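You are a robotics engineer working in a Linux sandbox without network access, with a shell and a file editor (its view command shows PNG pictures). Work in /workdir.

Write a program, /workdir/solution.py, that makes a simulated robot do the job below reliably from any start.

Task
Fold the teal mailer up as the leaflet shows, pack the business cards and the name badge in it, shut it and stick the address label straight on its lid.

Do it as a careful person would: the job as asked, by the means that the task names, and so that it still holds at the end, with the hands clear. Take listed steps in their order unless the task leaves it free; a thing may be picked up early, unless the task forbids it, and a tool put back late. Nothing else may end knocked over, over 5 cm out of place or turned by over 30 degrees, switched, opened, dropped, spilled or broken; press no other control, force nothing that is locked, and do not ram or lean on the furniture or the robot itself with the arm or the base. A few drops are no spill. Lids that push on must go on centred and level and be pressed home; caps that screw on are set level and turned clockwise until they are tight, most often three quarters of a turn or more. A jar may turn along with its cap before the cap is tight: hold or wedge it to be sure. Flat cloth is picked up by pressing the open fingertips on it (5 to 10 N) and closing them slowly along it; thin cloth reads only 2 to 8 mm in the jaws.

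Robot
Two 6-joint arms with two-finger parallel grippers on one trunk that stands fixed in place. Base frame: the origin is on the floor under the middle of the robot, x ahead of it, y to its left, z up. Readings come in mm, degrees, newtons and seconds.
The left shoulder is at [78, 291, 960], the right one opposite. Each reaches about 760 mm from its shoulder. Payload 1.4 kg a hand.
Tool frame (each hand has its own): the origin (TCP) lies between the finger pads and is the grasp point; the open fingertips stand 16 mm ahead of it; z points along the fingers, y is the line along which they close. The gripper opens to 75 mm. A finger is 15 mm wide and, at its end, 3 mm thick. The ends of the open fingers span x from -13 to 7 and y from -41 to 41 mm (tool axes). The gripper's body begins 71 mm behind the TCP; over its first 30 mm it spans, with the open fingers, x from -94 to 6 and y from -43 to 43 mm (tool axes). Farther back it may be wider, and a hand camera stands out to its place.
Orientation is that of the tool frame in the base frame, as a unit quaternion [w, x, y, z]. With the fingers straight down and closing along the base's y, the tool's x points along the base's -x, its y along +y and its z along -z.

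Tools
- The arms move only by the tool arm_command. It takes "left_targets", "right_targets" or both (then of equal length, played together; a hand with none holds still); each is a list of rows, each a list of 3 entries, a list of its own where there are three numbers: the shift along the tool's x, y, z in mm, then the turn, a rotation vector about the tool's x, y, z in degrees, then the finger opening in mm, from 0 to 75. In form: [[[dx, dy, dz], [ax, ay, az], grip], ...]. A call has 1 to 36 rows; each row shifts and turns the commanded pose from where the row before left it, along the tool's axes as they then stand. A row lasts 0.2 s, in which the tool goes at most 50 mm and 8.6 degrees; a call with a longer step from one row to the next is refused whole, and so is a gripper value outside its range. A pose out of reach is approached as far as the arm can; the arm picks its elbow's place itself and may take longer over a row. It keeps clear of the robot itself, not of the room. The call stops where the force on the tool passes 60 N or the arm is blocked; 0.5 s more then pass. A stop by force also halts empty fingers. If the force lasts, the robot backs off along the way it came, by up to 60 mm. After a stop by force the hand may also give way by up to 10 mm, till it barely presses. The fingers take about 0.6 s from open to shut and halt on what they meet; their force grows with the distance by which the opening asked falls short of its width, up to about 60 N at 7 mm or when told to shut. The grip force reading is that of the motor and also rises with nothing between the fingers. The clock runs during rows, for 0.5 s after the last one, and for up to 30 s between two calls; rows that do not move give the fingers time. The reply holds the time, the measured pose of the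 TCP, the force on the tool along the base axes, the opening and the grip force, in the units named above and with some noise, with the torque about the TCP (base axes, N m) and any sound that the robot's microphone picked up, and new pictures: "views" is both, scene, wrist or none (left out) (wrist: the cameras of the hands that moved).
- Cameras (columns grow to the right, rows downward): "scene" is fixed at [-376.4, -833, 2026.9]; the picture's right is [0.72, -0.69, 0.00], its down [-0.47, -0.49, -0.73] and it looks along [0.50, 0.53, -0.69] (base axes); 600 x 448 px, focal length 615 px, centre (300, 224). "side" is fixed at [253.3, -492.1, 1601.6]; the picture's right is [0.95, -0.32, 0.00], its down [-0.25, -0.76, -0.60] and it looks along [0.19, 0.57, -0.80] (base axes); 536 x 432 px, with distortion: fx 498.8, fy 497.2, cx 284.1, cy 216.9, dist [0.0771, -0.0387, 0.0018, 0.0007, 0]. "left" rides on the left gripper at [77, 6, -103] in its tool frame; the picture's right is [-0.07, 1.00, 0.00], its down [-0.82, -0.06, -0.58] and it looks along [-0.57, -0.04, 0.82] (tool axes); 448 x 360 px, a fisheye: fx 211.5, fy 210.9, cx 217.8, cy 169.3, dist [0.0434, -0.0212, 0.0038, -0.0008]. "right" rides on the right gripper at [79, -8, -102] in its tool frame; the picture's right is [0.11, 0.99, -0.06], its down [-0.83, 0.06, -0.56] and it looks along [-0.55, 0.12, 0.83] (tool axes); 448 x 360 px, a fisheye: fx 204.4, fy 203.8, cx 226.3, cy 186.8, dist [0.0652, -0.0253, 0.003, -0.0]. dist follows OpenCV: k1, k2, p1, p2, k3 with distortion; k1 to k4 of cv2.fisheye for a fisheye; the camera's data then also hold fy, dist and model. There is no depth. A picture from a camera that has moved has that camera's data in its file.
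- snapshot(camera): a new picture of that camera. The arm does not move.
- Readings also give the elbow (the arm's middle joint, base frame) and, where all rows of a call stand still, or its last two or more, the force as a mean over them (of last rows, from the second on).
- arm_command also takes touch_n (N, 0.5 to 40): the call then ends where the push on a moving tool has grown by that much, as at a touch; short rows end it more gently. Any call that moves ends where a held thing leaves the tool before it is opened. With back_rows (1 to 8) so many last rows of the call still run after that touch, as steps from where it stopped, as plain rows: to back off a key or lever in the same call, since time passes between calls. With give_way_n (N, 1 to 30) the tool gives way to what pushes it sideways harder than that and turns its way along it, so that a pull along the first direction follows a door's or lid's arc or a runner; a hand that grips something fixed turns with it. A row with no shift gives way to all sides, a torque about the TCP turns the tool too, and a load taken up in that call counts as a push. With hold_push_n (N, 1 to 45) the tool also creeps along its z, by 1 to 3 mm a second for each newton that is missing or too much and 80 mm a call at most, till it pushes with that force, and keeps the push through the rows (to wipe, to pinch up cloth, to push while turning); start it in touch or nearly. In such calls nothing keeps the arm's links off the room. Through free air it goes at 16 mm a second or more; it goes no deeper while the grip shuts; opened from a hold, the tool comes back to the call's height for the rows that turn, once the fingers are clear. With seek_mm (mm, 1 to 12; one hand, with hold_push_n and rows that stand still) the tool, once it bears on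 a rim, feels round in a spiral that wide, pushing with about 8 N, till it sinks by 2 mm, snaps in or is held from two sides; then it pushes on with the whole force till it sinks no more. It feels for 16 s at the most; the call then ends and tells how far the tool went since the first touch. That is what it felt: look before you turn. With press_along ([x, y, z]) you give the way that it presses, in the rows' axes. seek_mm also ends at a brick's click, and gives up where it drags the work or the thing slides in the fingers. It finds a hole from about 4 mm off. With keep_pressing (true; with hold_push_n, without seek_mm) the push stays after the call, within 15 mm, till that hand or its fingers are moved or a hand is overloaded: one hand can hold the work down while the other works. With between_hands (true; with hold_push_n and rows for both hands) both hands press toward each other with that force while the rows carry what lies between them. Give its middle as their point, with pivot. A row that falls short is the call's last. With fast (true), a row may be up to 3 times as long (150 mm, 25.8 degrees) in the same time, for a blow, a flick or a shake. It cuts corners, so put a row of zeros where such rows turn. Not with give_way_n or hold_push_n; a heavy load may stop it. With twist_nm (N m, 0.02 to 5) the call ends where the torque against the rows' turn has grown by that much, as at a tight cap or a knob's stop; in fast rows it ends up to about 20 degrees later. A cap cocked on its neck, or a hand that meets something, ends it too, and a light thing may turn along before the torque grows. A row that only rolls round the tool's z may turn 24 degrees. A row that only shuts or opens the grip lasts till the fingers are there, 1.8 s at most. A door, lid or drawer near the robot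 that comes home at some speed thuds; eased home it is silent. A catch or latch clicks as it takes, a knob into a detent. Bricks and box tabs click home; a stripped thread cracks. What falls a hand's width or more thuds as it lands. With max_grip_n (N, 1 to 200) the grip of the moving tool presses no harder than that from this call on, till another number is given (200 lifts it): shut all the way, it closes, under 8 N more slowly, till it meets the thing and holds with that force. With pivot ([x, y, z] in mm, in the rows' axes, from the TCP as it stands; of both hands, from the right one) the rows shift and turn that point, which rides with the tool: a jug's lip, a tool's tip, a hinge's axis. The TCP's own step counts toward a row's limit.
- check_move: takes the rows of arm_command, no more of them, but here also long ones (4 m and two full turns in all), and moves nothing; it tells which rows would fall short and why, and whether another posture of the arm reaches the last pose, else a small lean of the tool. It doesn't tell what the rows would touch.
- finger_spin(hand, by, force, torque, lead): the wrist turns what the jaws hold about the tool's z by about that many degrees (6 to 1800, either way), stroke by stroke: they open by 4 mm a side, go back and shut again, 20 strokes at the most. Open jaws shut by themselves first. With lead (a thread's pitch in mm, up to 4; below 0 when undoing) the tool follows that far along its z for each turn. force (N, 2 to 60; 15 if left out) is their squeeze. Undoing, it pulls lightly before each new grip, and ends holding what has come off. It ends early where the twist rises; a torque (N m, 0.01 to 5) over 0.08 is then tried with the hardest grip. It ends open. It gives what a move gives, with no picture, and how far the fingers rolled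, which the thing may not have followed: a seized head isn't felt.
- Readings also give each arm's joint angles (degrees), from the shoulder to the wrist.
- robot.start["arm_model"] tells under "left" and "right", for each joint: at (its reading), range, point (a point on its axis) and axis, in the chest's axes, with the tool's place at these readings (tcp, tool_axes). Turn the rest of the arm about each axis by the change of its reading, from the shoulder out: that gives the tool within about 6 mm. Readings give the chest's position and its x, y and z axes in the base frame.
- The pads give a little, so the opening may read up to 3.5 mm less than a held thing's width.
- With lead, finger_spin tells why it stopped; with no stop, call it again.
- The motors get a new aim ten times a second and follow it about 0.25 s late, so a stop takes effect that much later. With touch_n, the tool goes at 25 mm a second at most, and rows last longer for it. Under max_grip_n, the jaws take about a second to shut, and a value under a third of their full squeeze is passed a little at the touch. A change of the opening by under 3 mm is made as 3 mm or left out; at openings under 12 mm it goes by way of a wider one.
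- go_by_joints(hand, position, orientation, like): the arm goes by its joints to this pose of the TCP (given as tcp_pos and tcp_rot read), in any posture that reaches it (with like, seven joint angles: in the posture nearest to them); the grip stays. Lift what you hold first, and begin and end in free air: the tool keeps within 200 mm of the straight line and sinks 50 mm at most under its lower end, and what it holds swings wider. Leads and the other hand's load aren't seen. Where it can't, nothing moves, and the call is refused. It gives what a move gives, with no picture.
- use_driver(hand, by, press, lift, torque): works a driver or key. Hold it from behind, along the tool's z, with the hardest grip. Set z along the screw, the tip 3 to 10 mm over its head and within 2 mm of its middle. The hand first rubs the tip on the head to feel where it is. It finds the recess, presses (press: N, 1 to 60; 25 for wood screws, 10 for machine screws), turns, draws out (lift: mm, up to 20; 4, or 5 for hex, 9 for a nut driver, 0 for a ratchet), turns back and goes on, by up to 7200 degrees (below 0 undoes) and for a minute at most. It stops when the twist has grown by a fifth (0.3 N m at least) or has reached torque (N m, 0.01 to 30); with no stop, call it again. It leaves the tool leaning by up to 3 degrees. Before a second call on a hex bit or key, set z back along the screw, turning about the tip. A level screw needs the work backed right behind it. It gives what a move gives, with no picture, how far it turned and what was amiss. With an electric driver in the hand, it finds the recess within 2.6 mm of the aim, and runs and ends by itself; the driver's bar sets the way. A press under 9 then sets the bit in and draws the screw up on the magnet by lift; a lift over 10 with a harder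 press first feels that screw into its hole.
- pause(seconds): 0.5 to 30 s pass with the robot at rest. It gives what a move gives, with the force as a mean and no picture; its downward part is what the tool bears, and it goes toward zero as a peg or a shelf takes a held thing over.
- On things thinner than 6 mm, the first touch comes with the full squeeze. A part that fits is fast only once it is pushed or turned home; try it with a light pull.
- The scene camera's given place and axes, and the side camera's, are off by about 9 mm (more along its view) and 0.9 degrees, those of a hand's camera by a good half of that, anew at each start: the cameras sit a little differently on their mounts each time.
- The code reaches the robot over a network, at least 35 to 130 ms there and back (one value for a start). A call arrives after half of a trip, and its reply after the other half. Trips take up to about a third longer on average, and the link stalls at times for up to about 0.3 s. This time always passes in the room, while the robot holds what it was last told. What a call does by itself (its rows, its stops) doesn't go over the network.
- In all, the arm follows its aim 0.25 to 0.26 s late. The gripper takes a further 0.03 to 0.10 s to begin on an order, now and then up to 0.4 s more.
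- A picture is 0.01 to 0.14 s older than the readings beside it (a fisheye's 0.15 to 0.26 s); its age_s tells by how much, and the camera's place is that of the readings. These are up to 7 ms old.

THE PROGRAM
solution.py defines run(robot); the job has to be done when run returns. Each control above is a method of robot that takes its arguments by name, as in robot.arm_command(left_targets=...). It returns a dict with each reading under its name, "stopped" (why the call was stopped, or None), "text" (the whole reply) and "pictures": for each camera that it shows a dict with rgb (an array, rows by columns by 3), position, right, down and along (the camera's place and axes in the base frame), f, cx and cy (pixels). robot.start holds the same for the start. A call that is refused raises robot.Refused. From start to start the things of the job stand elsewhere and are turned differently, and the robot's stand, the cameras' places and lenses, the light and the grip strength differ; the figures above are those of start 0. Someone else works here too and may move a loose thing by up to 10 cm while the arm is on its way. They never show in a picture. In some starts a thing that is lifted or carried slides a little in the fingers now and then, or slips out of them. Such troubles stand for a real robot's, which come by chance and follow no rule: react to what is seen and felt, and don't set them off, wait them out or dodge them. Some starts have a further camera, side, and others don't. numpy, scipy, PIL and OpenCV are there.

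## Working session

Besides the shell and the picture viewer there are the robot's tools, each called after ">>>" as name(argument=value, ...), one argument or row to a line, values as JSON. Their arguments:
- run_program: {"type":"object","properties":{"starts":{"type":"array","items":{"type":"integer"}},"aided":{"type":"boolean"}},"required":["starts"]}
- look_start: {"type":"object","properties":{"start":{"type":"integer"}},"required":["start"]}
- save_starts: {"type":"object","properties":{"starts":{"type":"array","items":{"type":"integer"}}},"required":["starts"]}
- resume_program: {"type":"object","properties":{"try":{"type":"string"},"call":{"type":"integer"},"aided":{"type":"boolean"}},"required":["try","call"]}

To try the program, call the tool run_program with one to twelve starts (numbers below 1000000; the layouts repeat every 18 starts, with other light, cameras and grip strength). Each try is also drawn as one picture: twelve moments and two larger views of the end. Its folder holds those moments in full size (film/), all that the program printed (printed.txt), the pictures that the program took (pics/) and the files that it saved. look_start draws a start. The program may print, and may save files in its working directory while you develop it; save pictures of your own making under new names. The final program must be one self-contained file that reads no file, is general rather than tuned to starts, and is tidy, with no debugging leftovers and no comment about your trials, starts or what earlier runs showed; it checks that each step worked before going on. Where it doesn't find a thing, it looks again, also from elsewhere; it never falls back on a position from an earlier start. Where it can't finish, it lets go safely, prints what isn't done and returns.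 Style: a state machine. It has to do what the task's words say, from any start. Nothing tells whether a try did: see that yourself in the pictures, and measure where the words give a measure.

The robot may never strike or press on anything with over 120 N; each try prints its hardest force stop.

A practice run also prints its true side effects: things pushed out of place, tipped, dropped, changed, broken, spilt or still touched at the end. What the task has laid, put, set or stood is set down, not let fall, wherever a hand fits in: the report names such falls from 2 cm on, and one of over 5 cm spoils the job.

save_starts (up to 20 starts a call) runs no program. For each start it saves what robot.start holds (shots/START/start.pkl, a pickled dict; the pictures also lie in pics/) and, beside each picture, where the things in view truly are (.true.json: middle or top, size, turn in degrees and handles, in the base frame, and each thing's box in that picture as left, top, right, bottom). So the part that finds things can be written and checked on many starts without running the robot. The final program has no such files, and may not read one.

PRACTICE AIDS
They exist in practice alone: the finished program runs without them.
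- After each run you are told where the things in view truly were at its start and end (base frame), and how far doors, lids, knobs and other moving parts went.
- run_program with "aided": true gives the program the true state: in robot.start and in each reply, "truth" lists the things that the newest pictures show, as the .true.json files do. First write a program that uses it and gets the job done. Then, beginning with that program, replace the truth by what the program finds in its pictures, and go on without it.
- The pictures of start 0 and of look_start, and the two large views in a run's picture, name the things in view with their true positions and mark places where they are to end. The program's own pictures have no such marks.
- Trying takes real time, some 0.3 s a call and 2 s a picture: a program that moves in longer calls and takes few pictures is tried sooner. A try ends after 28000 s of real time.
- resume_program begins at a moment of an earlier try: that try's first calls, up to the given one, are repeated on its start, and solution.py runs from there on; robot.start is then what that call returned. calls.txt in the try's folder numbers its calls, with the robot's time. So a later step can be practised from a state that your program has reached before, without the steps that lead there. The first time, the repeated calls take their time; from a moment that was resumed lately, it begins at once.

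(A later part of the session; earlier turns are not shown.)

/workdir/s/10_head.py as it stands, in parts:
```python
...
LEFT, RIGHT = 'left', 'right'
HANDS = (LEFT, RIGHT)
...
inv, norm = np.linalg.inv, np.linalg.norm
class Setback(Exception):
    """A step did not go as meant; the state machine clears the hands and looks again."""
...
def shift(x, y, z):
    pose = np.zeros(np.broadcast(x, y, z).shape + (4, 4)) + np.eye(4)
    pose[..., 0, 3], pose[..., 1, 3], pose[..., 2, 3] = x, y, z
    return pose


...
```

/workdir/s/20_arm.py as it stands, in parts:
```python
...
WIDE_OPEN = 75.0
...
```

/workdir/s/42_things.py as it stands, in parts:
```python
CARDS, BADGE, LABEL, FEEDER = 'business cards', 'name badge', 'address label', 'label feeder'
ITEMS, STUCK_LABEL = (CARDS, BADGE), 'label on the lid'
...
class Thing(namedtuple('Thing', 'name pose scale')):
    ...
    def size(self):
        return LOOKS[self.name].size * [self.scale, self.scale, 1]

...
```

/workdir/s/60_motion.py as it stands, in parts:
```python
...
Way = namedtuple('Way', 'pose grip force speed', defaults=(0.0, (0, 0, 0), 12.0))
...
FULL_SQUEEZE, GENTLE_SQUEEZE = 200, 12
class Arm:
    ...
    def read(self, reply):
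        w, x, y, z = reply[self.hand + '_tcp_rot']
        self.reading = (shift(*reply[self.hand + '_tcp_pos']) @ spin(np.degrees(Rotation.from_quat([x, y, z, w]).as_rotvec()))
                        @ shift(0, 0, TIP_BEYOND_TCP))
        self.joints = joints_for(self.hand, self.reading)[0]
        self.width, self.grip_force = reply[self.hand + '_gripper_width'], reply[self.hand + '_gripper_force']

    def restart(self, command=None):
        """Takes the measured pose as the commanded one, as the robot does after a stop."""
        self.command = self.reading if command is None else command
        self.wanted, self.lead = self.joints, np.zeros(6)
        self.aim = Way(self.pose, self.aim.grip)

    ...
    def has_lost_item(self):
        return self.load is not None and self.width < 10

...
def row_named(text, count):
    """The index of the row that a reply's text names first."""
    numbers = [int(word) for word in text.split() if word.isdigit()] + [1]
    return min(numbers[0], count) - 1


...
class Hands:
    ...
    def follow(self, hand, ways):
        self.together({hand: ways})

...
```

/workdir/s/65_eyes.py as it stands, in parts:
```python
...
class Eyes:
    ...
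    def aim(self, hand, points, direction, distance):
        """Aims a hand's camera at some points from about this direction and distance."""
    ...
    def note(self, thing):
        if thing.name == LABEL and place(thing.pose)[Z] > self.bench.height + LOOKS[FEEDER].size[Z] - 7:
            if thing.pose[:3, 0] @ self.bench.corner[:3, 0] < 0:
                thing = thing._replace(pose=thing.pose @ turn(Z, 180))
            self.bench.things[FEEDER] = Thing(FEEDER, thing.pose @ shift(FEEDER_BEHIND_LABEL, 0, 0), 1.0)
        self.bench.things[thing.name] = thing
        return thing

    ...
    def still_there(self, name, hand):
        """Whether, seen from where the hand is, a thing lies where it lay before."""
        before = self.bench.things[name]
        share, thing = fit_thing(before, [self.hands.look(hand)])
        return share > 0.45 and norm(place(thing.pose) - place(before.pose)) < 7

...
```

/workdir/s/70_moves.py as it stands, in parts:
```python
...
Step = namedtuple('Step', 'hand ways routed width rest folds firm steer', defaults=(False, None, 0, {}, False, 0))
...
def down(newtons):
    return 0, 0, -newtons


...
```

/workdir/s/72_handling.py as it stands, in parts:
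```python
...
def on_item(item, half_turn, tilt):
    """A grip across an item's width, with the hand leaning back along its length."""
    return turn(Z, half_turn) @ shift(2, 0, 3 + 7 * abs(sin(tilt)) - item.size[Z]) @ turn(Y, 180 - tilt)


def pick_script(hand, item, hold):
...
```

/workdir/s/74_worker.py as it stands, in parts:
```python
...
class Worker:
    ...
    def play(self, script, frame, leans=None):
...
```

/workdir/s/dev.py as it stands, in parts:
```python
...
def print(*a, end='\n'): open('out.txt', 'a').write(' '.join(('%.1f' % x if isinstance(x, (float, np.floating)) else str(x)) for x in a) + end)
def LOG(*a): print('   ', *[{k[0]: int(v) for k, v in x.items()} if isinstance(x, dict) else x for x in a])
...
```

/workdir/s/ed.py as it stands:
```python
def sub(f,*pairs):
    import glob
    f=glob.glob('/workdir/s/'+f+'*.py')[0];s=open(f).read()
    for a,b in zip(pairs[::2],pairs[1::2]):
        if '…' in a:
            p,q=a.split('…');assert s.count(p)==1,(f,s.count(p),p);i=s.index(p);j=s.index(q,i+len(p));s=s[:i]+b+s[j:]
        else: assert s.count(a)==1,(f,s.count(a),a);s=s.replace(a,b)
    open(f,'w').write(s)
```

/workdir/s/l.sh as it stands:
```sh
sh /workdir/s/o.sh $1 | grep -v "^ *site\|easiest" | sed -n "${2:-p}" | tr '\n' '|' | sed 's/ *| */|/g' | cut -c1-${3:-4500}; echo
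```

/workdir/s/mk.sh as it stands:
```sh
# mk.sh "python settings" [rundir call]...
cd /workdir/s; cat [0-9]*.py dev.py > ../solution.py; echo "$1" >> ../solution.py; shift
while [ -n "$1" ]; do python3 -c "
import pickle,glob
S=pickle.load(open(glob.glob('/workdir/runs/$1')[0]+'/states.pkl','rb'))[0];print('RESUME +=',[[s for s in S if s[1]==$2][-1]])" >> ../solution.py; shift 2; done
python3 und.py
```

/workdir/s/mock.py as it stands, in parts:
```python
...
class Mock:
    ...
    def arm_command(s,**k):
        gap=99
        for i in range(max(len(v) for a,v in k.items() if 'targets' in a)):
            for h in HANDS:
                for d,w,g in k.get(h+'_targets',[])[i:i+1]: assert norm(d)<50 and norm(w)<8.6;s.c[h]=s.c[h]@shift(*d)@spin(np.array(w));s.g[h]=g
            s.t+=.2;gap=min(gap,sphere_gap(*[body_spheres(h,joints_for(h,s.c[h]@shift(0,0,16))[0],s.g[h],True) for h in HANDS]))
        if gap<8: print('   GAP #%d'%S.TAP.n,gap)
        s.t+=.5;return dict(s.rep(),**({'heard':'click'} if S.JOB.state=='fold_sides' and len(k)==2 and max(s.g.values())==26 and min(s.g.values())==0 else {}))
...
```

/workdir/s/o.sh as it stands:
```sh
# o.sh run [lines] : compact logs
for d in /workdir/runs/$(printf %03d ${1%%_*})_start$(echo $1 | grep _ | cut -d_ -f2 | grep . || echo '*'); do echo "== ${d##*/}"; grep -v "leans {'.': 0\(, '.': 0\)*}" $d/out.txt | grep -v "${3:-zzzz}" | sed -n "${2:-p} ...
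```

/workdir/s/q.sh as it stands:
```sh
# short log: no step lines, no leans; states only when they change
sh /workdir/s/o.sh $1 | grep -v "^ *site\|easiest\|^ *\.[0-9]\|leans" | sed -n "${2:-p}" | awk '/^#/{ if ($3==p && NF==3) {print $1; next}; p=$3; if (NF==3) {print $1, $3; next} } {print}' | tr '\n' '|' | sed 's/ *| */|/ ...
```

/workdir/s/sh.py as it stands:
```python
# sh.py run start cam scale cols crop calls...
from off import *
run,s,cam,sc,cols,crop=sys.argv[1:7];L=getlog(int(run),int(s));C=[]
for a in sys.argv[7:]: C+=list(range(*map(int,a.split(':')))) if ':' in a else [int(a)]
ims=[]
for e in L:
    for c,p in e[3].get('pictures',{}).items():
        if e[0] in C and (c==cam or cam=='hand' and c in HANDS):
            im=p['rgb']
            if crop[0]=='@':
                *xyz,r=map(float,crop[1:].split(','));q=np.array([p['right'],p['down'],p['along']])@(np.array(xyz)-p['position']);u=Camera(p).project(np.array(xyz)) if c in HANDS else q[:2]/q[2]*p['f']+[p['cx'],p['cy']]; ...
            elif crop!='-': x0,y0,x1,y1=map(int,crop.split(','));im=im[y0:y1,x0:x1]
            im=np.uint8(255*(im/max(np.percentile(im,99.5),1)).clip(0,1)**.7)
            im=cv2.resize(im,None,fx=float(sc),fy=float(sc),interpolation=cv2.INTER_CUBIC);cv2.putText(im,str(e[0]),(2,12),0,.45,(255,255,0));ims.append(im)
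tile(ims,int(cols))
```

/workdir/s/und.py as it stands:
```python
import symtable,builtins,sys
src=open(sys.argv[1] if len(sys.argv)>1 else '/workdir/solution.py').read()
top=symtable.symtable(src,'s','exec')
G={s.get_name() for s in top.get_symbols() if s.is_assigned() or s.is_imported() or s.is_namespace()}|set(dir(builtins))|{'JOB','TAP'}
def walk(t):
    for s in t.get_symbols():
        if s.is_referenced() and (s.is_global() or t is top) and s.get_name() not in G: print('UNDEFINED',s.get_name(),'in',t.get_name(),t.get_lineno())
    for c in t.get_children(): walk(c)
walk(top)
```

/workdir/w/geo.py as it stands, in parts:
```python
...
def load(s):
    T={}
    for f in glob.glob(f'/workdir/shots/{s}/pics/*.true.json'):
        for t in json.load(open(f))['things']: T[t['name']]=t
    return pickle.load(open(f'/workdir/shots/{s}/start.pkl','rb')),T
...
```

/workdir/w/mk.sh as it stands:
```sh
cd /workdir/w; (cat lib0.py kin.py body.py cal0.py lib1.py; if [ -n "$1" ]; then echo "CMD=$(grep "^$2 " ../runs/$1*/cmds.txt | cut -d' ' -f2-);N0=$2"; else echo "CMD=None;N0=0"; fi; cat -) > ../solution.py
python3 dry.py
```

```bash
cd /workdir/s; for s in 6 8; do sh o.sh 105_$s | tr '|' '\n' | sed -n '/pack/,$p' | head -24 | cut -c1-110 | tr '\n' '|'; echo; done;  sh l.sh 105_8 '/pack/,$p' 3500 | tr '|' '\n' | grep -v "^T" | sed -E 's/ M-?[0-9].*//' | sed -n 8,36p | tr '\n' '|'
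```

```text
#453 t865 pack| site 0 [409.7 4.1 758.7] -95.1 8.3 [8.3]| easiest 0 36 0.0| .464 r e1,0,3 w75.0 M0,1/0/0 rt=96| .467 r e-2,0,0 w63.1 M0,1/0/0 rt=96| .469 r e-2,0,0 w58.6 M0,1/0/0 rt=96| .471 r e-9,0,-8 w58.6 M0,1/0/0 rt=96| T 411,4,759/-95 rt=88| .478 r e-3,0,-4 w58.6 M0,1/0/0 lt=96 rt=96 ri=84| .480 r e-6,-3,-3 w58.6 M-1,2/0/0 li=84 rt=96 ri=84| .482 r e-2,1,2 w73.6 M-1,2/0/0 lt=96 rt=96 ri=84| T 412,5,758/-95 rt=96|#486 t919 pack| site 0 [411.4 4.3 758.7] -95.4 7.9 [7.9]|#489 t927 pack| site 0 [411.4 4.3 758.7] -95.4 19.4 [19.4]| easiest 0 36 0.0| .494 r e0,0,1 w58.6 M-1,0/0/0 rt=96 ri=84| .497 r e-1,-3,0 w42.6 M-1,0/0/0 rt=96 ri=84| !#498 heard: crack| .499 r e0,-1,0 w28.3 M-1,0/0/0 rt=96 ri=84|pack: the right hand does not hold what it should|#499 t946 pack| T 412,5,758/-95 |
#449 t889 pack| site 0 [382.6 40.9 759.9] -82.8 13.4 [13.4]| easiest 180 36 0.0| .454 r e0,1,1 w74.9 M2,2/0/0 rt=96 ri=84| .457 r e2,0,-1 w57.0 M2,2/0/0 rt=96 ri=84| .459 r e2,0,-1 w52.4 M2,2/0/0 rt=96 ri=84| .461 r e4,-1,-1 w52.4 M2,2/0/0 rt=96 ri=84| T 385,39,760/-83 ba=90 lbe=90| .468 r e1,0,-1 w52.4 M1,2/0/0 lt=97 rt=96 ri=84| .470 r e-4,-2,-3 w52.4 M1,2/0/0 li=84 rt=96 ri=84| .472 r e-1,-1,0 w66.5 M1,2/0/0 lt=97 rt=96 ri=84| T 385,39,760/-82 li=84|#476 t934 pack| site 0 [382.8 39.5 759.9] -82.7 13.7 [13.7]|#479 t942 pack| site 0 [382.8 39.5 759.9] -82.7 19.3 [19.3]| easiest 0 36 23.3| easiest 180 0 19.8| .487 r e0,1,1 w59.7 M0,2/0/0 rt=96 ri=84| .490 r e0,0,-1 w44.8 M0,2/0/0 rt=96 ri=84| !#491 heard: crack| .492 r e0,1,-1 w29.6 M0,2/0/0 rt=96 ri=84|pack: the right hand does not hold what it should|#492 t967 pack|
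.472 r e-1,-1,0 w66.5|#476 t934 pack|#479 t942 pack|.487 r e0,1,1 w59.7|.490 r e0,0,-1 w44.8|!#491 heard: crack|.492 r e0,1,-1 w29.6|pack: the right hand does not hold what it should|#492 t967 pack|pack: no name badge to be seen|#508 t998 pack|pack: no name badge to be seen|#523 t1034 pack|pack: no name badge to be seen|#538 t1066 pack|pack: no name badge to be seen|#554 t1106 pack|pack: no name badge to be seen|#569 t1140 pack|pack: no name badge to be seen|#584 t1171 pack|pack: no name badge to be seen|#599 t1202 pack|pack: no name badge to be seen|#614 t1240 pack|pack: no name badge to be seen|#629 t1274 pack|pack: no name badge to be seen|#644 t1305 pack|
```

```bash
cd /workdir/s; cat > /tmp/a.py <<'E'
exec(open('offd.py').read())
import glob
for f in sorted(glob.glob('/workdir/runs/09[89]*_start*/log.pkl')+glob.glob('/workdir/runs/105*_start*/log.pkl')):
    L=pickle.load(open(f,'rb'));o=[];sz=None
    for p,e in zip(L,L[1:]):
        for t in e[3].get('truth',[]):
            if t['name']=='name badge' and sz is None: sz=t['size']
        if e[1]=='arm_command' and e[2].get('max_grip_n')==12 and all(r[2]==0 for r in e[2]['right_targets']) and p[3]['right_gripper_width']-e[3]['right_gripper_width']>3 and p[3]['right_gripper_width']<50:
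            o.append('%.1f>%.1f F%.0f%s'%(p[3]['right_gripper_width'],e[3]['right_gripper_width'],e[3]['right_gripper_force'],e[3].get('heard','')))
    print(f.split('/')[-2],sz,*o)
E
python3 /tmp/a.py; python3 sh.py 105 8 right 2 2 130,40,330,240 486 495; ls ../runs/105_start8/pics | grep -E "^(48[0-9]|49[0-9]|50[0-9])" | tr '\n' ' '
```

```text
098_start0 [73.0, 37.0, 15.0] 40.7>36.1 F8 43.7>35.8 F15
098_start10 [73.0, 36.0, 15.0]
098_start12 [70.0, 35.0, 16.0] 40.0>34.4 F13 39.9>34.3 F14
098_start16 [72.0, 36.0, 15.0] 40.1>35.0 F13 43.0>35.0 F13
098_start7 [77.0, 38.0, 17.0] 45.5>18.5 F0 18.5>0.0 F45
099_start1 [74.0, 37.0, 17.0] 41.7>36.7 F16
099_start14 [76.0, 38.0, 17.0] 43.4>37.4 F13
099_start17 [77.0, 39.0, 17.0]
099_start3 [68.0, 34.0, 16.0] 41.0>32.7 F12
482_left.json 482_left.png 483_right.json 483_right.png 486_right.json 486_right.png 488_scene.json 488_scene.png 489_right.json 489_right.png 491_scene.json 491_scene.png 493_scene.json 493_scene.png 495_scene.json 495_scene.png 497_left.json 497_left.png 502_scene.json 502_scene.png 504_scene.json 504_scene.png 506_scene.json 506_scene.png 509_right.json 509_right.png Traceback (most recent call last):
  File "/tmp/a.py", line 8, in <module>
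    if e[1]=='arm_command' and e[2].get('max_grip_n')==12 and all(r[2]==0 for r in e[2]['right_targets']) and p[3]['right_gripper_width']-e[3]['right_gripper_width']>3 and p[3]['right_gripper_width']<50:
                                                                                                              ~~~~^^^^^^^^^^^^^^^^^^^^^^^
KeyError: 'right_gripper_width'
Traceback (most recent call last):
  File "/workdir/s/sh.py", line 15, in <module>
    tile(ims,int(cols))
    ~~~~^^^^^^^^^^^^^^^
  File "/workdir/s/off.py", line 31, in tile
    h=max(i.shape[0] for i in ims)+2;w=max(i.shape[1] for i in ims)+2;W=np.zeros((h*-(-len(ims)//cols),w*cols,3),np.uint8)
      ~~~^^^^^^^^^^^^^^^^^^^^^^^^^
ValueError: max() iterable argument is empty
```

```bash
cd /workdir/s; cat > /tmp/a.py <<'E'
exec(open('offd.py').read())
import glob
for f in sorted(glob.glob('/workdir/runs/099_start[49]/log.pkl')+glob.glob('/workdir/runs/105*_start*/log.pkl')):
    L=pickle.load(open(f,'rb'));o=[];sz=None;w=75;full=0;t=0
    for e in L:
        for u in e[3].get('truth',[]):
            if u['name']=='name badge' and sz is None: sz=u['size']
        W=e[3].get('right_gripper_width',w)
        if e[1]=='arm_command' and 'right_targets' in e[2]:
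          if e[2].get('max_grip_n')==12 and all(r[2]==0 for r in e[2]['right_targets']) and w-W>3:
            o.append('%.1f>%.1f F%.0f %.1fs%s;'%(w,W,e[3]['right_gripper_force'],e[3]['time_s']-t,e[3].get('heard','')))
          full=max(full,e[3]['right_gripper_force'])
        w=W;t=e[3].get('time_s',t)
    print(f.split('/')[-2],sz,full,*o)
E
python3 /tmp/a.py; python3 sh.py 105 8 right 2 2 130,40,330,240 489 509
```

```text
099_start4 [75.0, 37.0, 15.0] 58.3 40.9>36.1 F12 2.2s; 66.0>59.8 F14 2.2s; 44.2>36.3 F11 2.5s;
099_start9 [74.0, 37.0, 15.0] 54.5 57.1>51.7 F16 2.1s; 40.8>36.7 F9 2.1s;
105_start10 [73.0, 36.0, 15.0] 55.6 62.9>57.0 F15 2.5s; 62.9>57.0 F14 2.3s; 41.1>35.5 F14 2.4s;
105_start2 [68.0, 34.0, 17.0] 59.8 61.0>56.5 F8 2.2s; 41.8>33.0 F15 2.7s; 40.5>33.0 F13 2.4s; 40.0>33.2 F12 2.6s; 63.0>56.5 F12 2.5s; 62.5>56.5 F11 2.3s; 40.5>33.5 F8 2.4s;
105_start5 [67.0, 33.0, 16.0] 58.5 59.8>54.1 F12 2.7s; 41.0>31.4 F10 2.4s; 37.8>31.0 F10 2.3s;
105_start6 [71.0, 36.0, 17.0] 57.5 62.9>58.5 F15 2.2s; 63.1>58.6 F9 2.2s; 42.6>28.3 F8 2.6scrack;
105_start7 [77.0, 38.0, 17.0] 59.5 65.0>58.7 F15 2.6s; 42.9>36.3 F10 2.6s; 63.0>58.7 F10 2.2s; 42.6>36.0 F10 2.4s;
105_start8 [75.0, 38.0, 16.0] 56.6 57.0>52.4 F9 2.4s; 57.0>52.4 F9 2.2s; 44.8>29.6 F8 3.1scrack;Traceback (most recent call last):
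  File "/workdir/s/sh.py", line 15, in <module>
    tile(ims,int(cols))
    ~~~~^^^^^^^^^^^^^^^
  File "/workdir/s/off.py", line 31, in tile
    h=max(i.shape[0] for i in ims)+2;w=max(i.shape[1] for i in ims)+2;W=np.zeros((h*-(-len(ims)//cols),w*cols,3),np.uint8)
      ~~~^^^^^^^^^^^^^^^^^^^^^^^^^
ValueError: max() iterable argument is empty
```

View /workdir/w/a.png

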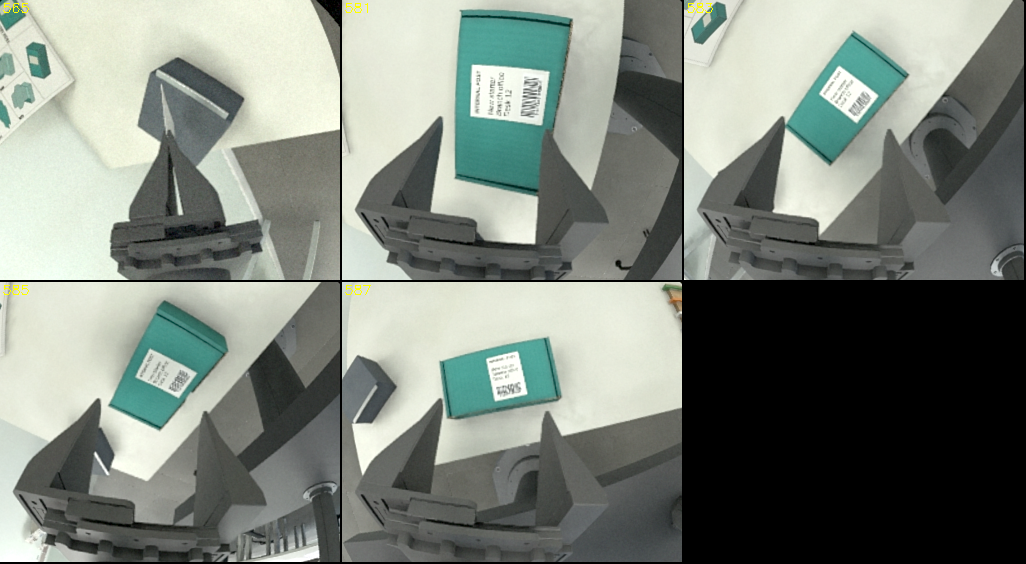

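```bash
cd /workdir/s; sh mk.sh "LIMIT=0;PATCH='''
it=JOB.eyes.find(BADGE,RIGHT);sc=pick_script(RIGHT,it,on_item(it,0,36));JOB.worker.play(sc[:2],it.pose);A=JOB.hands[RIGHT];P=A.aim.pose
for f,n in ((5,8),(7,24),(9,8),(12,10)):
  A.squeeze=f;o=[]
  for k in range(n):
    JOB.hands.follow(RIGHT,[Way(P,41+k%8)]*4);t=TAP.t;JOB.hands.follow(RIGHT,[Way(P)]*6);o.append(\"%.1f/%d/%.1f\"%(A.width,A.grip_force,TAP.t-t))
    if A.width<31: break
  print(f,*o)
  if A.width<31: break
'''" 105_start6 489
```

```text
(no output)
```

>>> resume_program(
  try="105_start6",
  call=489,
)

```text
start 6: the program ran to its end; ended at 959 s after 14 calls; force stops 0; side effects: post badge broken; post badge is still touched; picture: runs/106_start6/film.png
truly, at the start (base frame, mm): teal mailer middle [439.0, -60.0, 758.0], turned -130.0 degrees; business cards middle [591.0, -393.0, 766.0], turned -166.0 degrees; teal mailer inside top [442.0, -62.0, 759.0], turned -130.0 degrees; name badge middle [403.0, -350.0, 765.0], turned 94.0 degrees; address label middle [585.0, 241.0, 832.0], turned -94.0 degrees; teal mailer front wall middle [375.0, -5.0, 758.0], turned to 0.0 degrees (shut 90.0, open 0.0); teal mailer right inner wall middle [315.0, -206.0, 758.0], turned to 0.0 degrees (shut 90.0, open 0.0); teal mailer right wall top middle [335.0, -183.0, 758.0], turned to 0.0 degrees (shut 90.0, open 0.0); teal mailer right front ear middle [297.0, -100.0, 758.0], turned to -0.0 degrees (shut 90.0, open 0.0); teal mailer right outer wall middle [355.0, -159.0, 758.0], turned to 0.0 degrees (shut 90.0, open 0.0); teal mailer right back ear middle [423.0, -206.0, 758.0], turned to 0.0 degrees (shut 90.0, open 0.0); teal mailer left front ear middle [455.0, 87.0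, 758.0], turned to -0.0 degrees (shut 90.0, open 0.0); teal mailer right lid wing middle [494.0, -255.0, 758.0], turned to 0.0 degrees (shut 90.0, open 0.0); teal mailer left outer wall middle [523.0, 40.0, 758.0], turned to 0.0 degrees (shut 90.0, open 0.0); teal mailer back wall middle [503.0, -114.0, 758.0], turned to -0.0 degrees (shut 90.0, open 0.0); teal mailer left wall top middle [543.0, 64.0, 758.0], turned to 0.0 degrees (shut 90.0, open 0.0)
truly, at the end (base frame, mm): teal mailer middle [414.0, 4.0, 758.0], turned -95.0 degrees; business cards middle [411.0, -33.0, 768.0], turned 175.0 degrees; teal mailer inside top [418.0, 4.0, 759.0], turned -95.0 degrees; name badge middle [400.0, -350.0, 765.0], turned 93.0 degrees; address label middle [585.0, 241.0, 832.0], turned -94.0 degrees; name slat middle [333.0, -575.0, 773.0], turned -103.0 degrees; name slat middle [368.0, -584.0, 773.0], turned -103.0 degrees; slat holder middle [386.0, -588.0, 763.0], turned -103.0 degrees; teal mailer right outer wall middle [405.0, -96.0, 787.0], turned to 89.6 degrees (shut 90.0, open 0.0); name slat middle [298.0, -567.0, 773.0], turned -103.0 degrees; teal mailer right back ear middle [437.0, -97.0, 785.0], turned to 89.5 degrees (shut 90.0, open 0.0); name slat middle [403.0, -592.0, 773.0], turned -103.0 degrees; teal mailer right inner wall middle [406.0, -91.0, 787.0], turned to 83.6 degrees (shut 90.0, open 0.0); teal mailer right wall top middle [405.0, -94.0, 815.0], turned to 95.6 degrees (shut 90.0, open 0.0); teal mailer right front ear middle [374.0, -91.0, 785.0], turned to 89.5 degrees (shut 90.0, open 0.0); teal mailer right lid wing middle [461.0, -115.0, 871.0], turned to 0.1 degrees (shut 90.0, open 0.0)
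truly, parts that move: teal mailer front wall turns from 90 (shut) to 0 (open) degrees: 0 at the start, 0 to 145.7 on the way, 89.1 at the end; teal mailer right inner wall turns from 90 (shut) to 0 (open) degrees: 0 at the start, 0 to 109.9 on the way, 83.6 at the end; teal mailer right wall top turns from 90 (shut) to 0 (open) degrees: 0 at the start, 0 to 102.8 on the way, 95.6 at the end; teal mailer right front ear turns from 90 (shut) to 0 (open) degrees: -0 at the start, -18.4 to 155.6 on the way, 89.5 at the end; teal mailer right outer wall turns from 90 (shut) to 0 (open) degrees: 0 at the start, 0 to 90.5 on the way, 89.6 at the end; teal mailer right back ear turns from 90 (shut) to 0 (open) degrees: 0 at the start, -24.9 to 155 on the way, 89.5 at the end; teal mailer left front ear turns from 90 (shut) to 0 (open) degrees: -0 at the start, -18.4 to 148.5 on the way, 89.5 at the end; teal mailer right lid wing turns from 90 (shut) to 0 (open) degrees: 0 at the start, -4.8 to 1.2 on the way, 0.1 at the end
```

```bash
cd /workdir/s; sh l.sh 106_6 p 2500; for s in 2 5 7 10; do sh q.sh 105_$s p 9000 | tr '|' '\n' | grep -v -E "^T|^#[0-9]+$|click" | cut -c1-80 | tr '\n' '|'; echo; done
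```

```text
== 106_start6|!#503 heard: crack|5 33.7/5/2.1 33.5/4/2.3 32.1/5/2.6 32.1/5/2.6 30.7/6/2.6|#503 t959 pack|#503 t959 real 20 cpu 2|

== 105_start2|#0 survey|M 530,171/109 edge [216.4 554.3 745.1] 6.8|#144 lay_out_blank|~#155 business cards [ 488 -233 791] -18 2|aside business cards [ 410 -545 763.1] 32.9 24.2|aside name badge [ 365 -275 761.1] 35.8 26.6|~#247 name badge [ 362 -299 752] -11 0|aside name badge [ 395 -620 761.1] 58.4 14.2|#392 fold_front|#411 fold_back|!#432 the left forearm leant on something, up to 6 N:|!#434 the left forearm leant on something, up to 6 N:|!#435 the left forearm leant on something, up to 5 N:|#461 fold_ears|M [-1 1.9 -0.1] ?0.01 rfe=87|#538 fold_sides|#678 pack|rake 40.7 [ 404.6 -540.9 763.3] 155.3 -57.0|aside name badge [ 485 -200 761.1] 9.9 59.9|rake 39.0 [ 402.8 -542.3 763.3] 145.0 -57.0|~#711 business cards [ 427 -561 752] -35 0|aside business cards [ 380 -245 763.1] 32.1 29.1|#796 fold_wings|M [-0.8 1.5 -0.1] ?0.06|M [-1.1 0.4 0.1] ?0.18|M [-1.1 -0.1 -0.2] ?0.07|#835 fold_flap|M [ 0.5 -0.3 -0.4] ?0.07|M [ 0.3 -0.9 -1 ] ?0.05|#872 shut|#920 take_label|label -75 -1 [ 0 1145.5] 22.9|#930 stick_label|~#931 address label [386 -79 858] -100 35|held 1.0 [-2.6 -4.5 1 ] [-1.3 1.2 -8.2]|~#938 address label [390 -74 860] -91 36|~#941 address label [383 -80 809] -86 0|#951 press_label|#977 inspect|M [-1.7 0.1 -0.5] ?0.00 LID=86|askew 1.9 [12 -1.2 60.4]|#983 t1786 real 1893 cpu 137|||
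== 105_start5|#0 survey|M 420,38/-95 edge [379.4 477.7 754.9] -9.7|#144 lay_out_blank|#181 fold_front|#202 fold_back|#357 fold_ears|M [-0.6 -0.3 0 ] ?0.01 lfe=101|#435 fold_sides|#542 pack|aside name badge [ 485 -350 770.9] 4.0 51.5|M [-0.5 -0.2 0.1] ?0.07|#628 fold_wings|#679 fold_flap|#713 shut|#759 take_label|label -45 -1 [ 98.4 1183.2] 0.0|#771 stick_label|~#772 address label [389 -61 868] -96 37|M [-1.1 3.3 0.1] ?0.01 LID=86|held 0.9 [-0.6 -2.9 1.4] [-0 -0.2 -4 ]|#794 press_label|#822 inspect|M [0.3 0.1 0 ] ?0.00 LID=85|askew 2.7 [ 9 -2.2 60.1]|#828 t1543 real 1670 cpu 76|||
== 105_start7|#0 survey|M 465,5/-81 edge [262.2 462.6 759.4] 3.3|#144 lay_out_blank|aside business cards [ 485 -320 777.4] 5.0 53.6|#215 fold_front|#231 fold_back|aside name badge [ 635 -320 775.4] 10.7 53.3|!#272 the left forearm leant on something, up to 7 N:|!#274 the left forearm leant on something, up to 4 N:|#300 fold_ears|M [-0.9 -0.9 -0.1] ?0.00 lbe=88|M [-0.8 0.6 0.1] ?0.00 rfe=96 rbe=84|#375 fold_sides|!#460 left hand out of reach, approached as far as the arm can: row 1 (row 1: th|fold_sides: a pose was out of reach|M [-0.6 -1 -0.1] ?0.00 lfe=97|#490 pack|M [-0.4 -0.3 0.3] ?0.12|M [-0.1 1.9 0.3] ?0.13|M [ 0 -1 0.2] ?0.04|#556 fold_wings|#593 fold_flap|M [-0.3 -0 0.2] ?0.08|#615 shut|M [-0.6 -1.5 0.1] ?0.21|M [-1.4 -0.8 0.1] ?0.00 LID=84|#675 take_label|label -75 -1 [ 0 1072.2] 22.9|#685 stick_label|~#686 address label [400 -53 875] -100 36|M [-0.6 0.8 0 ] ?0.01 LID=85|held 1.0 [-6 -5.2 0.9] [-1.3 0.9 -7.5]|~#694 address label [406 -47 877] -93 35|~#697 address label [397 -54 824] -88 5|#707 press_label|#733 inspect|askew 1.1 [12.4 -0.7 60.2]|#739 t1512 real 1617 cpu 105|||
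== 105_start10|#0 survey|M 410,126/-36 edge [225.5 502 761.3] 4.0|#145 lay_out_blank|aside business cards [ 590 -275 779.3] 10.6 55.6|#205 fold_front|#223 fold_back|!#244 the right forearm leant on something, up to 6 N:|#273 fold_ears|#349 fold_sides|#460 pack|M [-1.8 -0.6 0.1] ?0.04|#520 fold_wings|M [-1.3 -0.3 -0.1] ?0.05|#555 fold_flap|#577 shut|#636 take_label|label -60 -1 [ 5.5 1111.2] 10.5|#646 stick_label|~#647 address label [378 -71 873] -118 36|M [-3.3 0.7 0.1] ?0.05|held 0.5 [-5.9 -6.2 -1.3] [ -0.8 -2.8 -16.4]|~#654 address label [384 -64 875] -101 36|#667 press_label|#693 inspect|M [-1.8 -0.4 -0.1] ?0.00 LID=85|askew 3.1 [17.7 -0.3 60.2]|#699 t1361 real 1480 cpu 92|||
```

```bash
cd /workdir/s; sh mk.sh "LIMIT=0;PATCH='''
it=JOB.eyes.find(BADGE,RIGHT);sc=pick_script(RIGHT,it,on_item(it,0,36));JOB.worker.play(sc[:2],it.pose);A=JOB.hands[RIGHT];P=A.aim.pose;print(it.size);TAP.snapshot(camera=RIGHT)
for f,n in ((1,4),(2,10),(3,10)):
  A.squeeze=f;o=[]
  for k in range(n):
    JOB.hands.follow(RIGHT,[Way(P,41+k%8)]*6);w=A.width;t=TAP.t;JOB.hands.follow(RIGHT,[Way(P)]*6);o.append(\"%d>%.1f/%d/%.1f\"%(w,A.width,A.grip_force,TAP.t-t))
    if A.width<33: break
  print(f,*o)
  if A.width<33: break
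o=[]
for f in (3,4,5,6,7,8,9,10,12,14,17,20):
  A.squeeze=f;JOB.hands.follow(RIGHT,[Way(P)]*8);o.append(\"%d:%.1f/%d\"%(f,A.width,A.grip_force))
print(*o);TAP.snapshot(camera=RIGHT)
'''" 105_start6 489
```

```text
(no output)
```

>>> resume_program(
  try="105_start6",
  call=489,
)

```text
start 6: the program ran to its end; ended at 983 s after 27 calls; force stops 0; side effects: post badge broken; post badge is still touched; picture: runs/107_start6/film.png
truly, at the start (base frame, mm): teal mailer middle [439.0, -60.0, 758.0], turned -130.0 degrees; business cards middle [591.0, -393.0, 766.0], turned -166.0 degrees; teal mailer inside top [442.0, -62.0, 759.0], turned -130.0 degrees; name badge middle [403.0, -350.0, 765.0], turned 94.0 degrees; address label middle [585.0, 241.0, 832.0], turned -94.0 degrees; teal mailer front wall middle [375.0, -5.0, 758.0], turned to 0.0 degrees (shut 90.0, open 0.0); teal mailer right inner wall middle [315.0, -206.0, 758.0], turned to 0.0 degrees (shut 90.0, open 0.0); teal mailer right wall top middle [335.0, -183.0, 758.0], turned to 0.0 degrees (shut 90.0, open 0.0); teal mailer right front ear middle [297.0, -100.0, 758.0], turned to -0.0 degrees (shut 90.0, open 0.0); teal mailer right outer wall middle [355.0, -159.0, 758.0], turned to 0.0 degrees (shut 90.0, open 0.0); teal mailer right back ear middle [423.0, -206.0, 758.0], turned to 0.0 degrees (shut 90.0, open 0.0); teal mailer left front ear middle [455.0, 87.0, 758.0], turned to -0.0 degrees (shut 90.0, open 0.0); teal mailer right lid wing middle [494.0, -255.0, 758.0], turned to 0.0 degrees (shut 90.0, open 0.0); teal mailer left outer wall middle [523.0, 40.0, 758.0], turned to 0.0 degrees (shut 90.0, open 0.0); teal mailer back wall middle [503.0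, -114.0, 758.0], turned to -0.0 degrees (shut 90.0, open 0.0); teal mailer left wall top middle [543.0, 64.0, 758.0], turned to 0.0 degrees (shut 90.0, open 0.0)
truly, at the end (base frame, mm): teal mailer middle [414.0, 4.0, 758.0], turned -95.0 degrees; business cards middle [411.0, -33.0, 768.0], turned 175.0 degrees; teal mailer inside top [418.0, 4.0, 759.0], turned -95.0 degrees; name badge middle [401.0, -351.0, 765.0], turned 93.0 degrees; address label middle [585.0, 241.0, 832.0], turned -94.0 degrees; name slat middle [333.0, -575.0, 773.0], turned -103.0 degrees; slat holder middle [386.0, -588.0, 763.0], turned -103.0 degrees; teal mailer right outer wall middle [405.0, -96.0, 787.0], turned to 89.6 degrees (shut 90.0, open 0.0); name slat middle [298.0, -567.0, 773.0], turned -103.0 degrees; teal mailer right back ear middle [437.0, -97.0, 785.0], turned to 89.5 degrees (shut 90.0, open 0.0); name slat middle [403.0, -592.0, 773.0], turned -103.0 degrees; teal mailer right inner wall middle [406.0, -91.0, 787.0], turned to 83.6 degrees (shut 90.0, open 0.0); teal mailer right wall top middle [405.0, -94.0, 815.0], turned to 95.6 degrees (shut 90.0, open 0.0); teal mailer right lid wing middle [461.0, -115.0, 871.0], turned to 0.1 degrees (shut 90.0, open 0.0); name slat middle [438.0, -600.0, 773.0], turned -103.0 degrees; name slat middle [473.0, -608.0, 773.0], turned -103.0 degrees
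truly, parts that move: teal mailer front wall turns from 90 (shut) to 0 (open) degrees: 0 at the start, 0 to 89.1 on the way, 89.1 at the end; teal mailer right inner wall turns from 90 (shut) to 0 (open) degrees: 0 at the start, 0 to 83.6 on the way, 83.6 at the end; teal mailer right wall top turns from 90 (shut) to 0 (open) degrees: 0 at the start, 0 to 95.6 on the way, 95.6 at the end; teal mailer right front ear turns from 90 (shut) to 0 (open) degrees: -0 at the start, -0 to 89.5 on the way, 89.5 at the end; teal mailer right outer wall turns from 90 (shut) to 0 (open) degrees: 0 at the start, 0 to 89.6 on the way, 89.6 at the end; teal mailer right back ear turns from 90 (shut) to 0 (open) degrees: 0 at the start, 0 to 89.5 on the way, 89.5 at the end; teal mailer left front ear turns from 90 (shut) to 0 (open) degrees: -0 at the start, -0 to 89.5 on the way, 89.5 at the end; teal mailer right lid wing turns from 90 (shut) to 0 (open) degrees: 0 at the start, 0 to 0.1 on the way, 0.1 at the end
```

```bash
cd /workdir/s; sh l.sh 107_6 p 2500; python3 sh.py 107 6 right 2 3 130,40,330,200 $(ls ../runs/107_start6/pics/*.png | xargs -n1 basename | cut -c1-3 | tail -3); ls ../runs/107_start6/pics; cat sh.py | head -12
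```

```text
== 107_start6|[72.6 36.3 16 ]|1 41>33.5/5/2.3 41>33.5/5/2.3 42>34.1/2/2.3 43>32.9/5/2.4|!#511 heard: crack|3:32.9/5 4:32.9/5 5:32.9/5 6:32.9/5 7:32.9/5 8:32.9/5 9:32.9/5 10:29.2/7 12:29.2/7 14:26.3/8 17:22.8/10 20:18.2/15|#516 t983 pack|#516 t983 real 43 cpu 2|

543_right.json
543_right.png
545_right.json
545_right.png
549_right.json
549_right.png
571_right.json
571_right.png
# sh.py run start cam scale cols crop calls...
from off import *
run,s,cam,sc,cols,crop=sys.argv[1:7];L=getlog(int(run),int(s));C=[]
for a in sys.argv[7:]: C+=list(range(*map(int,a.split(':')))) if ':' in a else [int(a)]
ims=[]
for e in L:
    for c,p in e[3].get('pictures',{}).items():
        if e[0] in C and (c==cam or cam=='hand' and c in HANDS):
            im=p['rgb']
            if crop[0]=='@':
                *xyz,r=map(float,crop[1:].split(','));q=np.array([p['right'],p['down'],p['along']])@(np.array(xyz)-p['position']);u=Camera(p).project(np.array(xyz)) if c in HANDS else q[:2]/q[2]*p['f']+[p['cx'],p['cy']];r*=p['f']/norm(q);im=cv2.resize(cv2.getRectSubPix(np.ascontiguousarray(im),(int(2*r),int(1.6*r)),tuple(u)),(200,160),interpolation=cv2.INTER_CUBIC)
            elif crop!='-': x0,y0,x1,y1=map(int,crop.split(','));im=im[y0:y1,x0:x1]Traceback (most recent call last):
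  File "/workdir/s/sh.py", line 15, in <module>
    tile(ims,int(cols))
    ~~~~^^^^^^^^^^^^^^^
  File "/workdir/s/off.py", line 31, in tile
    h=max(i.shape[0] for i in ims)+2;w=max(i.shape[1] for i in ims)+2;W=np.zeros((h*-(-len(ims)//cols),w*cols,3),np.uint8)
      ~~~^^^^^^^^^^^^^^^^^^^^^^^^^
ValueError: max() iterable argument is empty
```

```bash
cd /workdir/s; cat > /tmp/a.py <<'E'
exec(open('offd.py').read())
import glob
E={'b':[],'c':[]};FA=[]
for f in sorted(glob.glob('/workdir/runs/09[89]_start*/log.pkl')+glob.glob('/workdir/runs/105*_start*/log.pkl')):
    L=pickle.load(open(f,'rb'));sz={};prev=75
    for e in L:
        for u in e[3].get('truth',[]):
            if u['name'] in ITEMS: sz.setdefault(u['name'],u['size'][1])
        if e[1]=='arm_command' and 'right_targets' in e[2]:
            g=[r[2] for r in e[2]['right_targets']]
            if e[2].get('max_grip_n')==12 and g[0]-g[-1]>5 and g[-1]>20:
                n=BADGE if g[-1]<50 else CARDS;E['b' if n==BADGE else 'c'].append(round(g[-1]-5-sz[n],1))
            if e[2].get('max_grip_n')==200 and len(g)>4 and len(set(g[-4:]))==1 and 20<g[-1]<74 and prev!=g[-1]: FA.append((np.sign(g[-1]-prev),e[3]['right_gripper_width']-g[-1],e[3]['right_gripper_force']))
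            prev=g[-1]
print(E);FA=np.array(FA)
for s in (-1,1): A=FA[FA[:,0]==s];print(s,len(A),np.percentile(A[:,1],[0,5,25,50,75,95,100]).round(2),np.percentile(A[:,2],[0,25,50,75,95,100]).round(2))
E
python3 /tmp/a.py; grep -n "squeeze\b\|SQUEEZE\|has_lost\|\.load" [0-9]*.py | cut -c1-150; sh l.sh 105_7 '/#45[0-9]/,/#490/p' 1200; grep -h "460" ../runs/105_start7/out.txt | head -2; grep -n joints ../runs/105_start7/calls.txt
```

```text
{'b': [-0.4, 0.2, 0.5, 0.8, -0.1, 0.4, 0.4, 0.4, 0.4, 0.3, 0.7, -0.2, 0.9, 1.0, 1.7, 1.6, 0.8, 1.3, 0.8, 0.2, 0.5, 0.5, -0.0], 'c': [0.4, 0.4, 0.9, 1.1, 0.4, 0.5, 0.1, -0.1, -0.6, 0.7, 0.4, 0.5, 0.7, 0.6, 0.3, 0.5, 0.4, 0.3, 1.1, 0.8, -0.1, 0.4, -0.1, 0.4, -0.2, 0.1, -0.5, -0.2, 0.0, 0.1]}
-1 154 [-0.6 -0.5 -0.3 -0.   0.3  0.6  0.8] [0.  0.  0.1 0.1 0.2 0.2]
1 155 [-0.6 -0.5 -0.   0.2  0.4  0.5  0.6] [0.  0.  0.1 0.1 0.2 0.3]
60_motion.py:6:FULL_SQUEEZE, GENTLE_SQUEEZE = 200, 12
60_motion.py:16:        self.squeeze = FULL_SQUEEZE
60_motion.py:17:        self.load = None                        # the thing held, posed in the fingertips' frame
60_motion.py:44:        return self.load._replace(pose=self.pose @ self.load.pose)
60_motion.py:46:    def has_lost_item(self):
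60_motion.py:47:        return self.load is not None and self.width < 10
60_motion.py:69:        if self.load is None:
60_motion.py:71:        return np.concatenate([centres, carry(tip_pose(self.hand, joints), self.load.corners())], -2), np.r_[radii, [10] * 8]
60_motion.py:171:            reply = self.take(self.robot.arm_command(max_grip_n=min(self[hand].squeeze for hand in rows),
60_motion.py:188:        if self[RIGHT].has_lost_item():
60_motion.py:189:            raise Setback(f'the {self[RIGHT].load.name} slipped')
60_motion.py:237:        """Halves a hand's push and squeeze without moving it, opens the jaws, and ends the push."""
65_eyes.py:157:        free = sorted((hand for hand in HANDS if self.hands[hand].load is None), key=lambda hand: apart(self.hands[hand].pose, seen.pos
65_eyes.py:172:        held = [self.hands[hand].held() for hand in HANDS if self.hands[hand].load]
74_worker.py:77:        arm.squeeze = FULL_SQUEEZE
76_shove.py:88:        hands, tracks, bearing, squeeze = self.hands, self.stroke(path, NOOKS[NOOK_PAIRS]), 1.8, 0.8
76_shove.py:90:            tracks, bearing, squeeze = self.stroke(path[:5], SPOTS[SPOT_PAIRS]), 5, 0
76_shove.py:102:            hands.together({hand: [Way(poses[k], 0, urge[hand] + down(bearing) + squeeze * inward[hand]
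80_job.py:51:        if self.hands[RIGHT].load:
80_job.py:64:        if self.hands[RIGHT].has_lost_item():
80_job.py:65:            item, self.hands[RIGHT].load = self.hands[RIGHT].held(), None
80_job.py:68:            if self.hands[hand].load is None:
80_job.py:164:        self.hands[RIGHT].squeeze = GENTLE_SQUEEZE
80_job.py:166:        self.hands[RIGHT].load = item._replace(pose=inv(on_item(item, 0, tilt)))
80_job.py:171:        item = self.hands[RIGHT].load
80_job.py:174:        self.hands[RIGHT].load, self.hands[RIGHT].squeeze = None, FULL_SQUEEZE
80_job.py:217:        item = self.hands[RIGHT].load
80_job.py:234:        if self.hands[LEFT].load:
80_job.py:236:            self.hands[LEFT].load = None
80_job.py:403:        self.hands[LEFT].load = label._replace(pose=inv(on_label(-27, 0, swing, -LABEL_SAG, side)))
80_job.py:408:        if self.hands[LEFT].load is None:
80_job.py:417:        self.hands[LEFT].load = None

   !#460 left hand out of reach, approached as far as the arm can: row 1 (row 1: the arm would meet the robot's body; s
#707 t1460 press_label
463:463 931.9 s go_by_joints
```

```bash
cd /workdir/s; cat > /tmp/e.py <<'E'
from ed import sub
sub('60', "FULL_SQUEEZE, GENTLE_SQUEEZE = 200, 12\n", "LEAST_GRIP, AMPLE_GRIP = 1.0, 9.0       # newtons\n", "        self.squeeze = FULL_SQUEEZE\n", "",
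 "self.load is not None and self.width < 10", "self.load is not None and self.grip_force < LEAST_GRIP",
 "self.robot.arm_command(max_grip_n=min(self[hand].squeeze for hand in rows),\n                                                     **{", "self.robot.arm_command(**{",
 "        if not reply['stopped']:…\n    def together", '''        for hand in HANDS if reply['stopped'] else ():
            self[hand].restart()
        if self[RIGHT].has_lost_item():
            raise Setback(f'the {self[RIGHT].load.name} slipped')
        if reply['stopped']:
            if 'left the tool' not in reply['stopped']:
                raise Setback(reply['stopped'])
            return origins[row_named(reply['stopped'], len(origins))] + 1
        shortfalls = [reply[key] for key in reply if 'out of reach' in key]
        if shortfalls:
            for hand in steps:
                self[hand].restart(sent[hand][row_named(shortfalls[0], len(origins))])
                self[hand].adrift = True
            raise Setback('a pose was out of reach')
        return done
''',
 "    def let_go(self, hand, slack):", '''    def grasp(self, hand, width):
        """Tries ever narrower openings on a thing, till the jaws hold it without crushing it."""
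        arm, touches = self[hand], 0
        for opening in width - np.arange(0.5, 6, 0.8):
            self.follow(hand, [arm.aim._replace(grip=opening + 5)] * 3 + [arm.aim._replace(grip=opening)] * 4)
            touches += arm.grip_force > 2 * LEAST_GRIP
            LOG('grasp', opening, arm.width, arm.grip_force)
            if touches == 2 or arm.grip_force > AMPLE_GRIP:
                return
        raise Setback(f'the {hand} hand finds nothing to hold')

    def let_go(self, hand, slack):''')
sub('74', "        arm.squeeze = FULL_SQUEEZE\n", "")
sub('72', "def pick_script(…def seat_in_mailer", '''def pick_script(hand, item, hold):
    """Brings the open jaws down round an item."""
    wide = min(item.size[Y] + 22, WIDE_OPEN)
    return [Step(hand, [Way(shift(0, 0, 45) @ hold, wide)], True), Step(hand, [Way(hold, wide, speed=10)] * 2)]


def put_script(hand, grip, hold, depth, seat=np.eye(4)):
    """Brings an item in along its length, so much above its seat, and sets it down."""
    def at(x, z, opening=grip, back=0.0, speed=8):
        return Way(seat @ shift(x, 0, z) @ hold @ shift(0, 0, -back), opening, speed=speed)

    loose = min(grip + 16, WIDE_OPEN)
    return [Step(hand, [at(-24, depth + 8)], True),
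            Step(hand, [at(-3, depth), at(-3, depth / 2), at(0, 2.5), at(0, 2.5)]),
            Step(hand, [at(0, 2.5, loose)] * 4 + [at(0, depth - 15, loose, 25, 12)])]


''')
sub('80', "        hover, *take = pick…    def best_rake", '''        arm, (hover, lower) = self.hands[RIGHT], pick_script(RIGHT, item, on_item(item, half_turn, tilt))
        self.worker.play([hover], item.pose)
        if not self.eyes.still_there(item.name, RIGHT):
            raise Setback(f'the {item.name} moved')
        self.worker.play([lower], item.pose)
        self.hands.grasp(RIGHT, item.size[Y])
        arm.load = item._replace(pose=inv(on_item(item, 0, tilt)))
        del self.bench.things[item.name]
        self.hands.follow(RIGHT, [Way(shift(0, 0, 45) @ arm.aim.pose, arm.aim.grip)])
        return True

    def put_down(self, seat, depth):
        arm = self.hands[RIGHT]
        *lower, leave = put_script(RIGHT, arm.aim.grip, inv(arm.load.pose), depth)
        self.worker.play(lower, seat)
        self.eyes.note(arm.load._replace(pose=seat))
        arm.load = None
        self.worker.play([leave], seat)

''', "put_script(RIGHT, item, inv(item.pose), 35)", "put_script(RIGHT, item.size[Y], inv(item.pose), 35)",
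"put_script(RIGHT, item, on_item(", "put_script(RIGHT, item.size[Y], on_item(")
E
PYTHONPATH=. python3 /tmp/e.py; sh mk.sh "VERBOSE=1;STOP='fold_wings';PATIENCE=4" 105_start6 453 105_start8 479
```

```text
(no output)
```

>>> resume_program(
  try="105_start6",
  call=453,
  aided=true,
)

```text
start 6: the program ran to its end; ended at 1052 s after 75 calls; force stops 0; side effects: none; picture: runs/108_start6/film.png
truly, at the start (base frame, mm): teal mailer middle [439.0, -60.0, 758.0], turned -130.0 degrees; business cards middle [591.0, -393.0, 766.0], turned -166.0 degrees; teal mailer inside top [442.0, -62.0, 759.0], turned -130.0 degrees; name badge middle [403.0, -350.0, 765.0], turned 94.0 degrees; address label middle [585.0, 241.0, 832.0], turned -94.0 degrees; teal mailer front wall middle [375.0, -5.0, 758.0], turned to 0.0 degrees (shut 90.0, open 0.0); teal mailer right inner wall middle [315.0, -206.0, 758.0], turned to 0.0 degrees (shut 90.0, open 0.0); teal mailer right wall top middle [335.0, -183.0, 758.0], turned to 0.0 degrees (shut 90.0, open 0.0); teal mailer right front ear middle [297.0, -100.0, 758.0], turned to -0.0 degrees (shut 90.0, open 0.0); teal mailer right outer wall middle [355.0, -159.0, 758.0], turned to 0.0 degrees (shut 90.0, open 0.0); teal mailer right back ear middle [423.0, -206.0, 758.0], turned to 0.0 degrees (shut 90.0, open 0.0); teal mailer left front ear middle [455.0, 87.0, 758.0], turned to -0.0 degrees (shut 90.0, open 0.0); teal mailer right lid wing middle [494.0, -255.0, 758.0], turned to 0.0 degrees (shut 90.0, open 0.0); teal mailer left outer wall middle [523.0, 40.0, 758.0], turned to 0.0 degrees (shut 90.0, open 0.0); teal mailer back wall middle [503.0, -114.0, 758.0], turned to -0.0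 degrees (shut 90.0, open 0.0); teal mailer left wall top middle [543.0, 64.0, 758.0], turned to 0.0 degrees (shut 90.0, open 0.0)
truly, at the end (base frame, mm): teal mailer middle [416.0, 4.0, 758.0], turned -95.0 degrees; business cards middle [413.0, -33.0, 768.0], turned 175.0 degrees; teal mailer inside top [420.0, 3.0, 759.0], turned -95.0 degrees; name badge middle [434.0, 39.0, 767.0], turned 176.0 degrees; address label middle [585.0, 241.0, 832.0], turned -94.0 degrees; name slat middle [298.0, -567.0, 773.0], turned -103.0 degrees; name slat middle [333.0, -575.0, 773.0], turned -103.0 degrees; name slat middle [368.0, -584.0, 773.0], turned -103.0 degrees; name slat middle [403.0, -592.0, 773.0], turned -103.0 degrees; slat holder middle [386.0, -588.0, 763.0], turned -103.0 degrees; teal mailer right lid wing middle [464.0, -115.0, 871.0], turned to 0.1 degrees (shut 90.0, open 0.0); teal mailer left lid wing middle [483.0, 113.0, 871.0], turned to 0.1 degrees (shut 90.0, open 0.0); name slat middle [438.0, -600.0, 773.0], turned -103.0 degrees; teal mailer left wall top middle [425.0, 102.0, 815.0], turned to 95.5 degrees (shut 90.0, open 0.0); teal mailer right wall top middle [408.0, -95.0, 815.0], turned to 95.6 degrees (shut 90.0, open 0.0); teal mailer left front ear middle [394.0, 105.0, 785.0], turned to 89.5 degrees (shut 90.0, open 0.0)
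truly, parts that move: teal mailer front wall turns from 90 (shut) to 0 (open) degrees: 0 at the start, 0 to 145.7 on the way, 89.2 at the end; teal mailer right inner wall turns from 90 (shut) to 0 (open) degrees: 0 at the start, 0 to 109.9 on the way, 83.6 at the end; teal mailer right wall top turns from 90 (shut) to 0 (open) degrees: 0 at the start, 0 to 102.8 on the way, 95.6 at the end; teal mailer right front ear turns from 90 (shut) to 0 (open) degrees: -0 at the start, -18.4 to 155.6 on the way, 89.5 at the end; teal mailer right outer wall turns from 90 (shut) to 0 (open) degrees: 0 at the start, 0 to 90.5 on the way, 89.6 at the end; teal mailer right back ear turns from 90 (shut) to 0 (open) degrees: 0 at the start, -24.9 to 155 on the way, 89.5 at the end; teal mailer left front ear turns from 90 (shut) to 0 (open) degrees: -0 at the start, -18.4 to 148.5 on the way, 89.5 at the end; teal mailer right lid wing turns from 90 (shut) to 0 (open) degrees: 0 at the start, -4.8 to 1.2 on the way, 0.1 at the end
```

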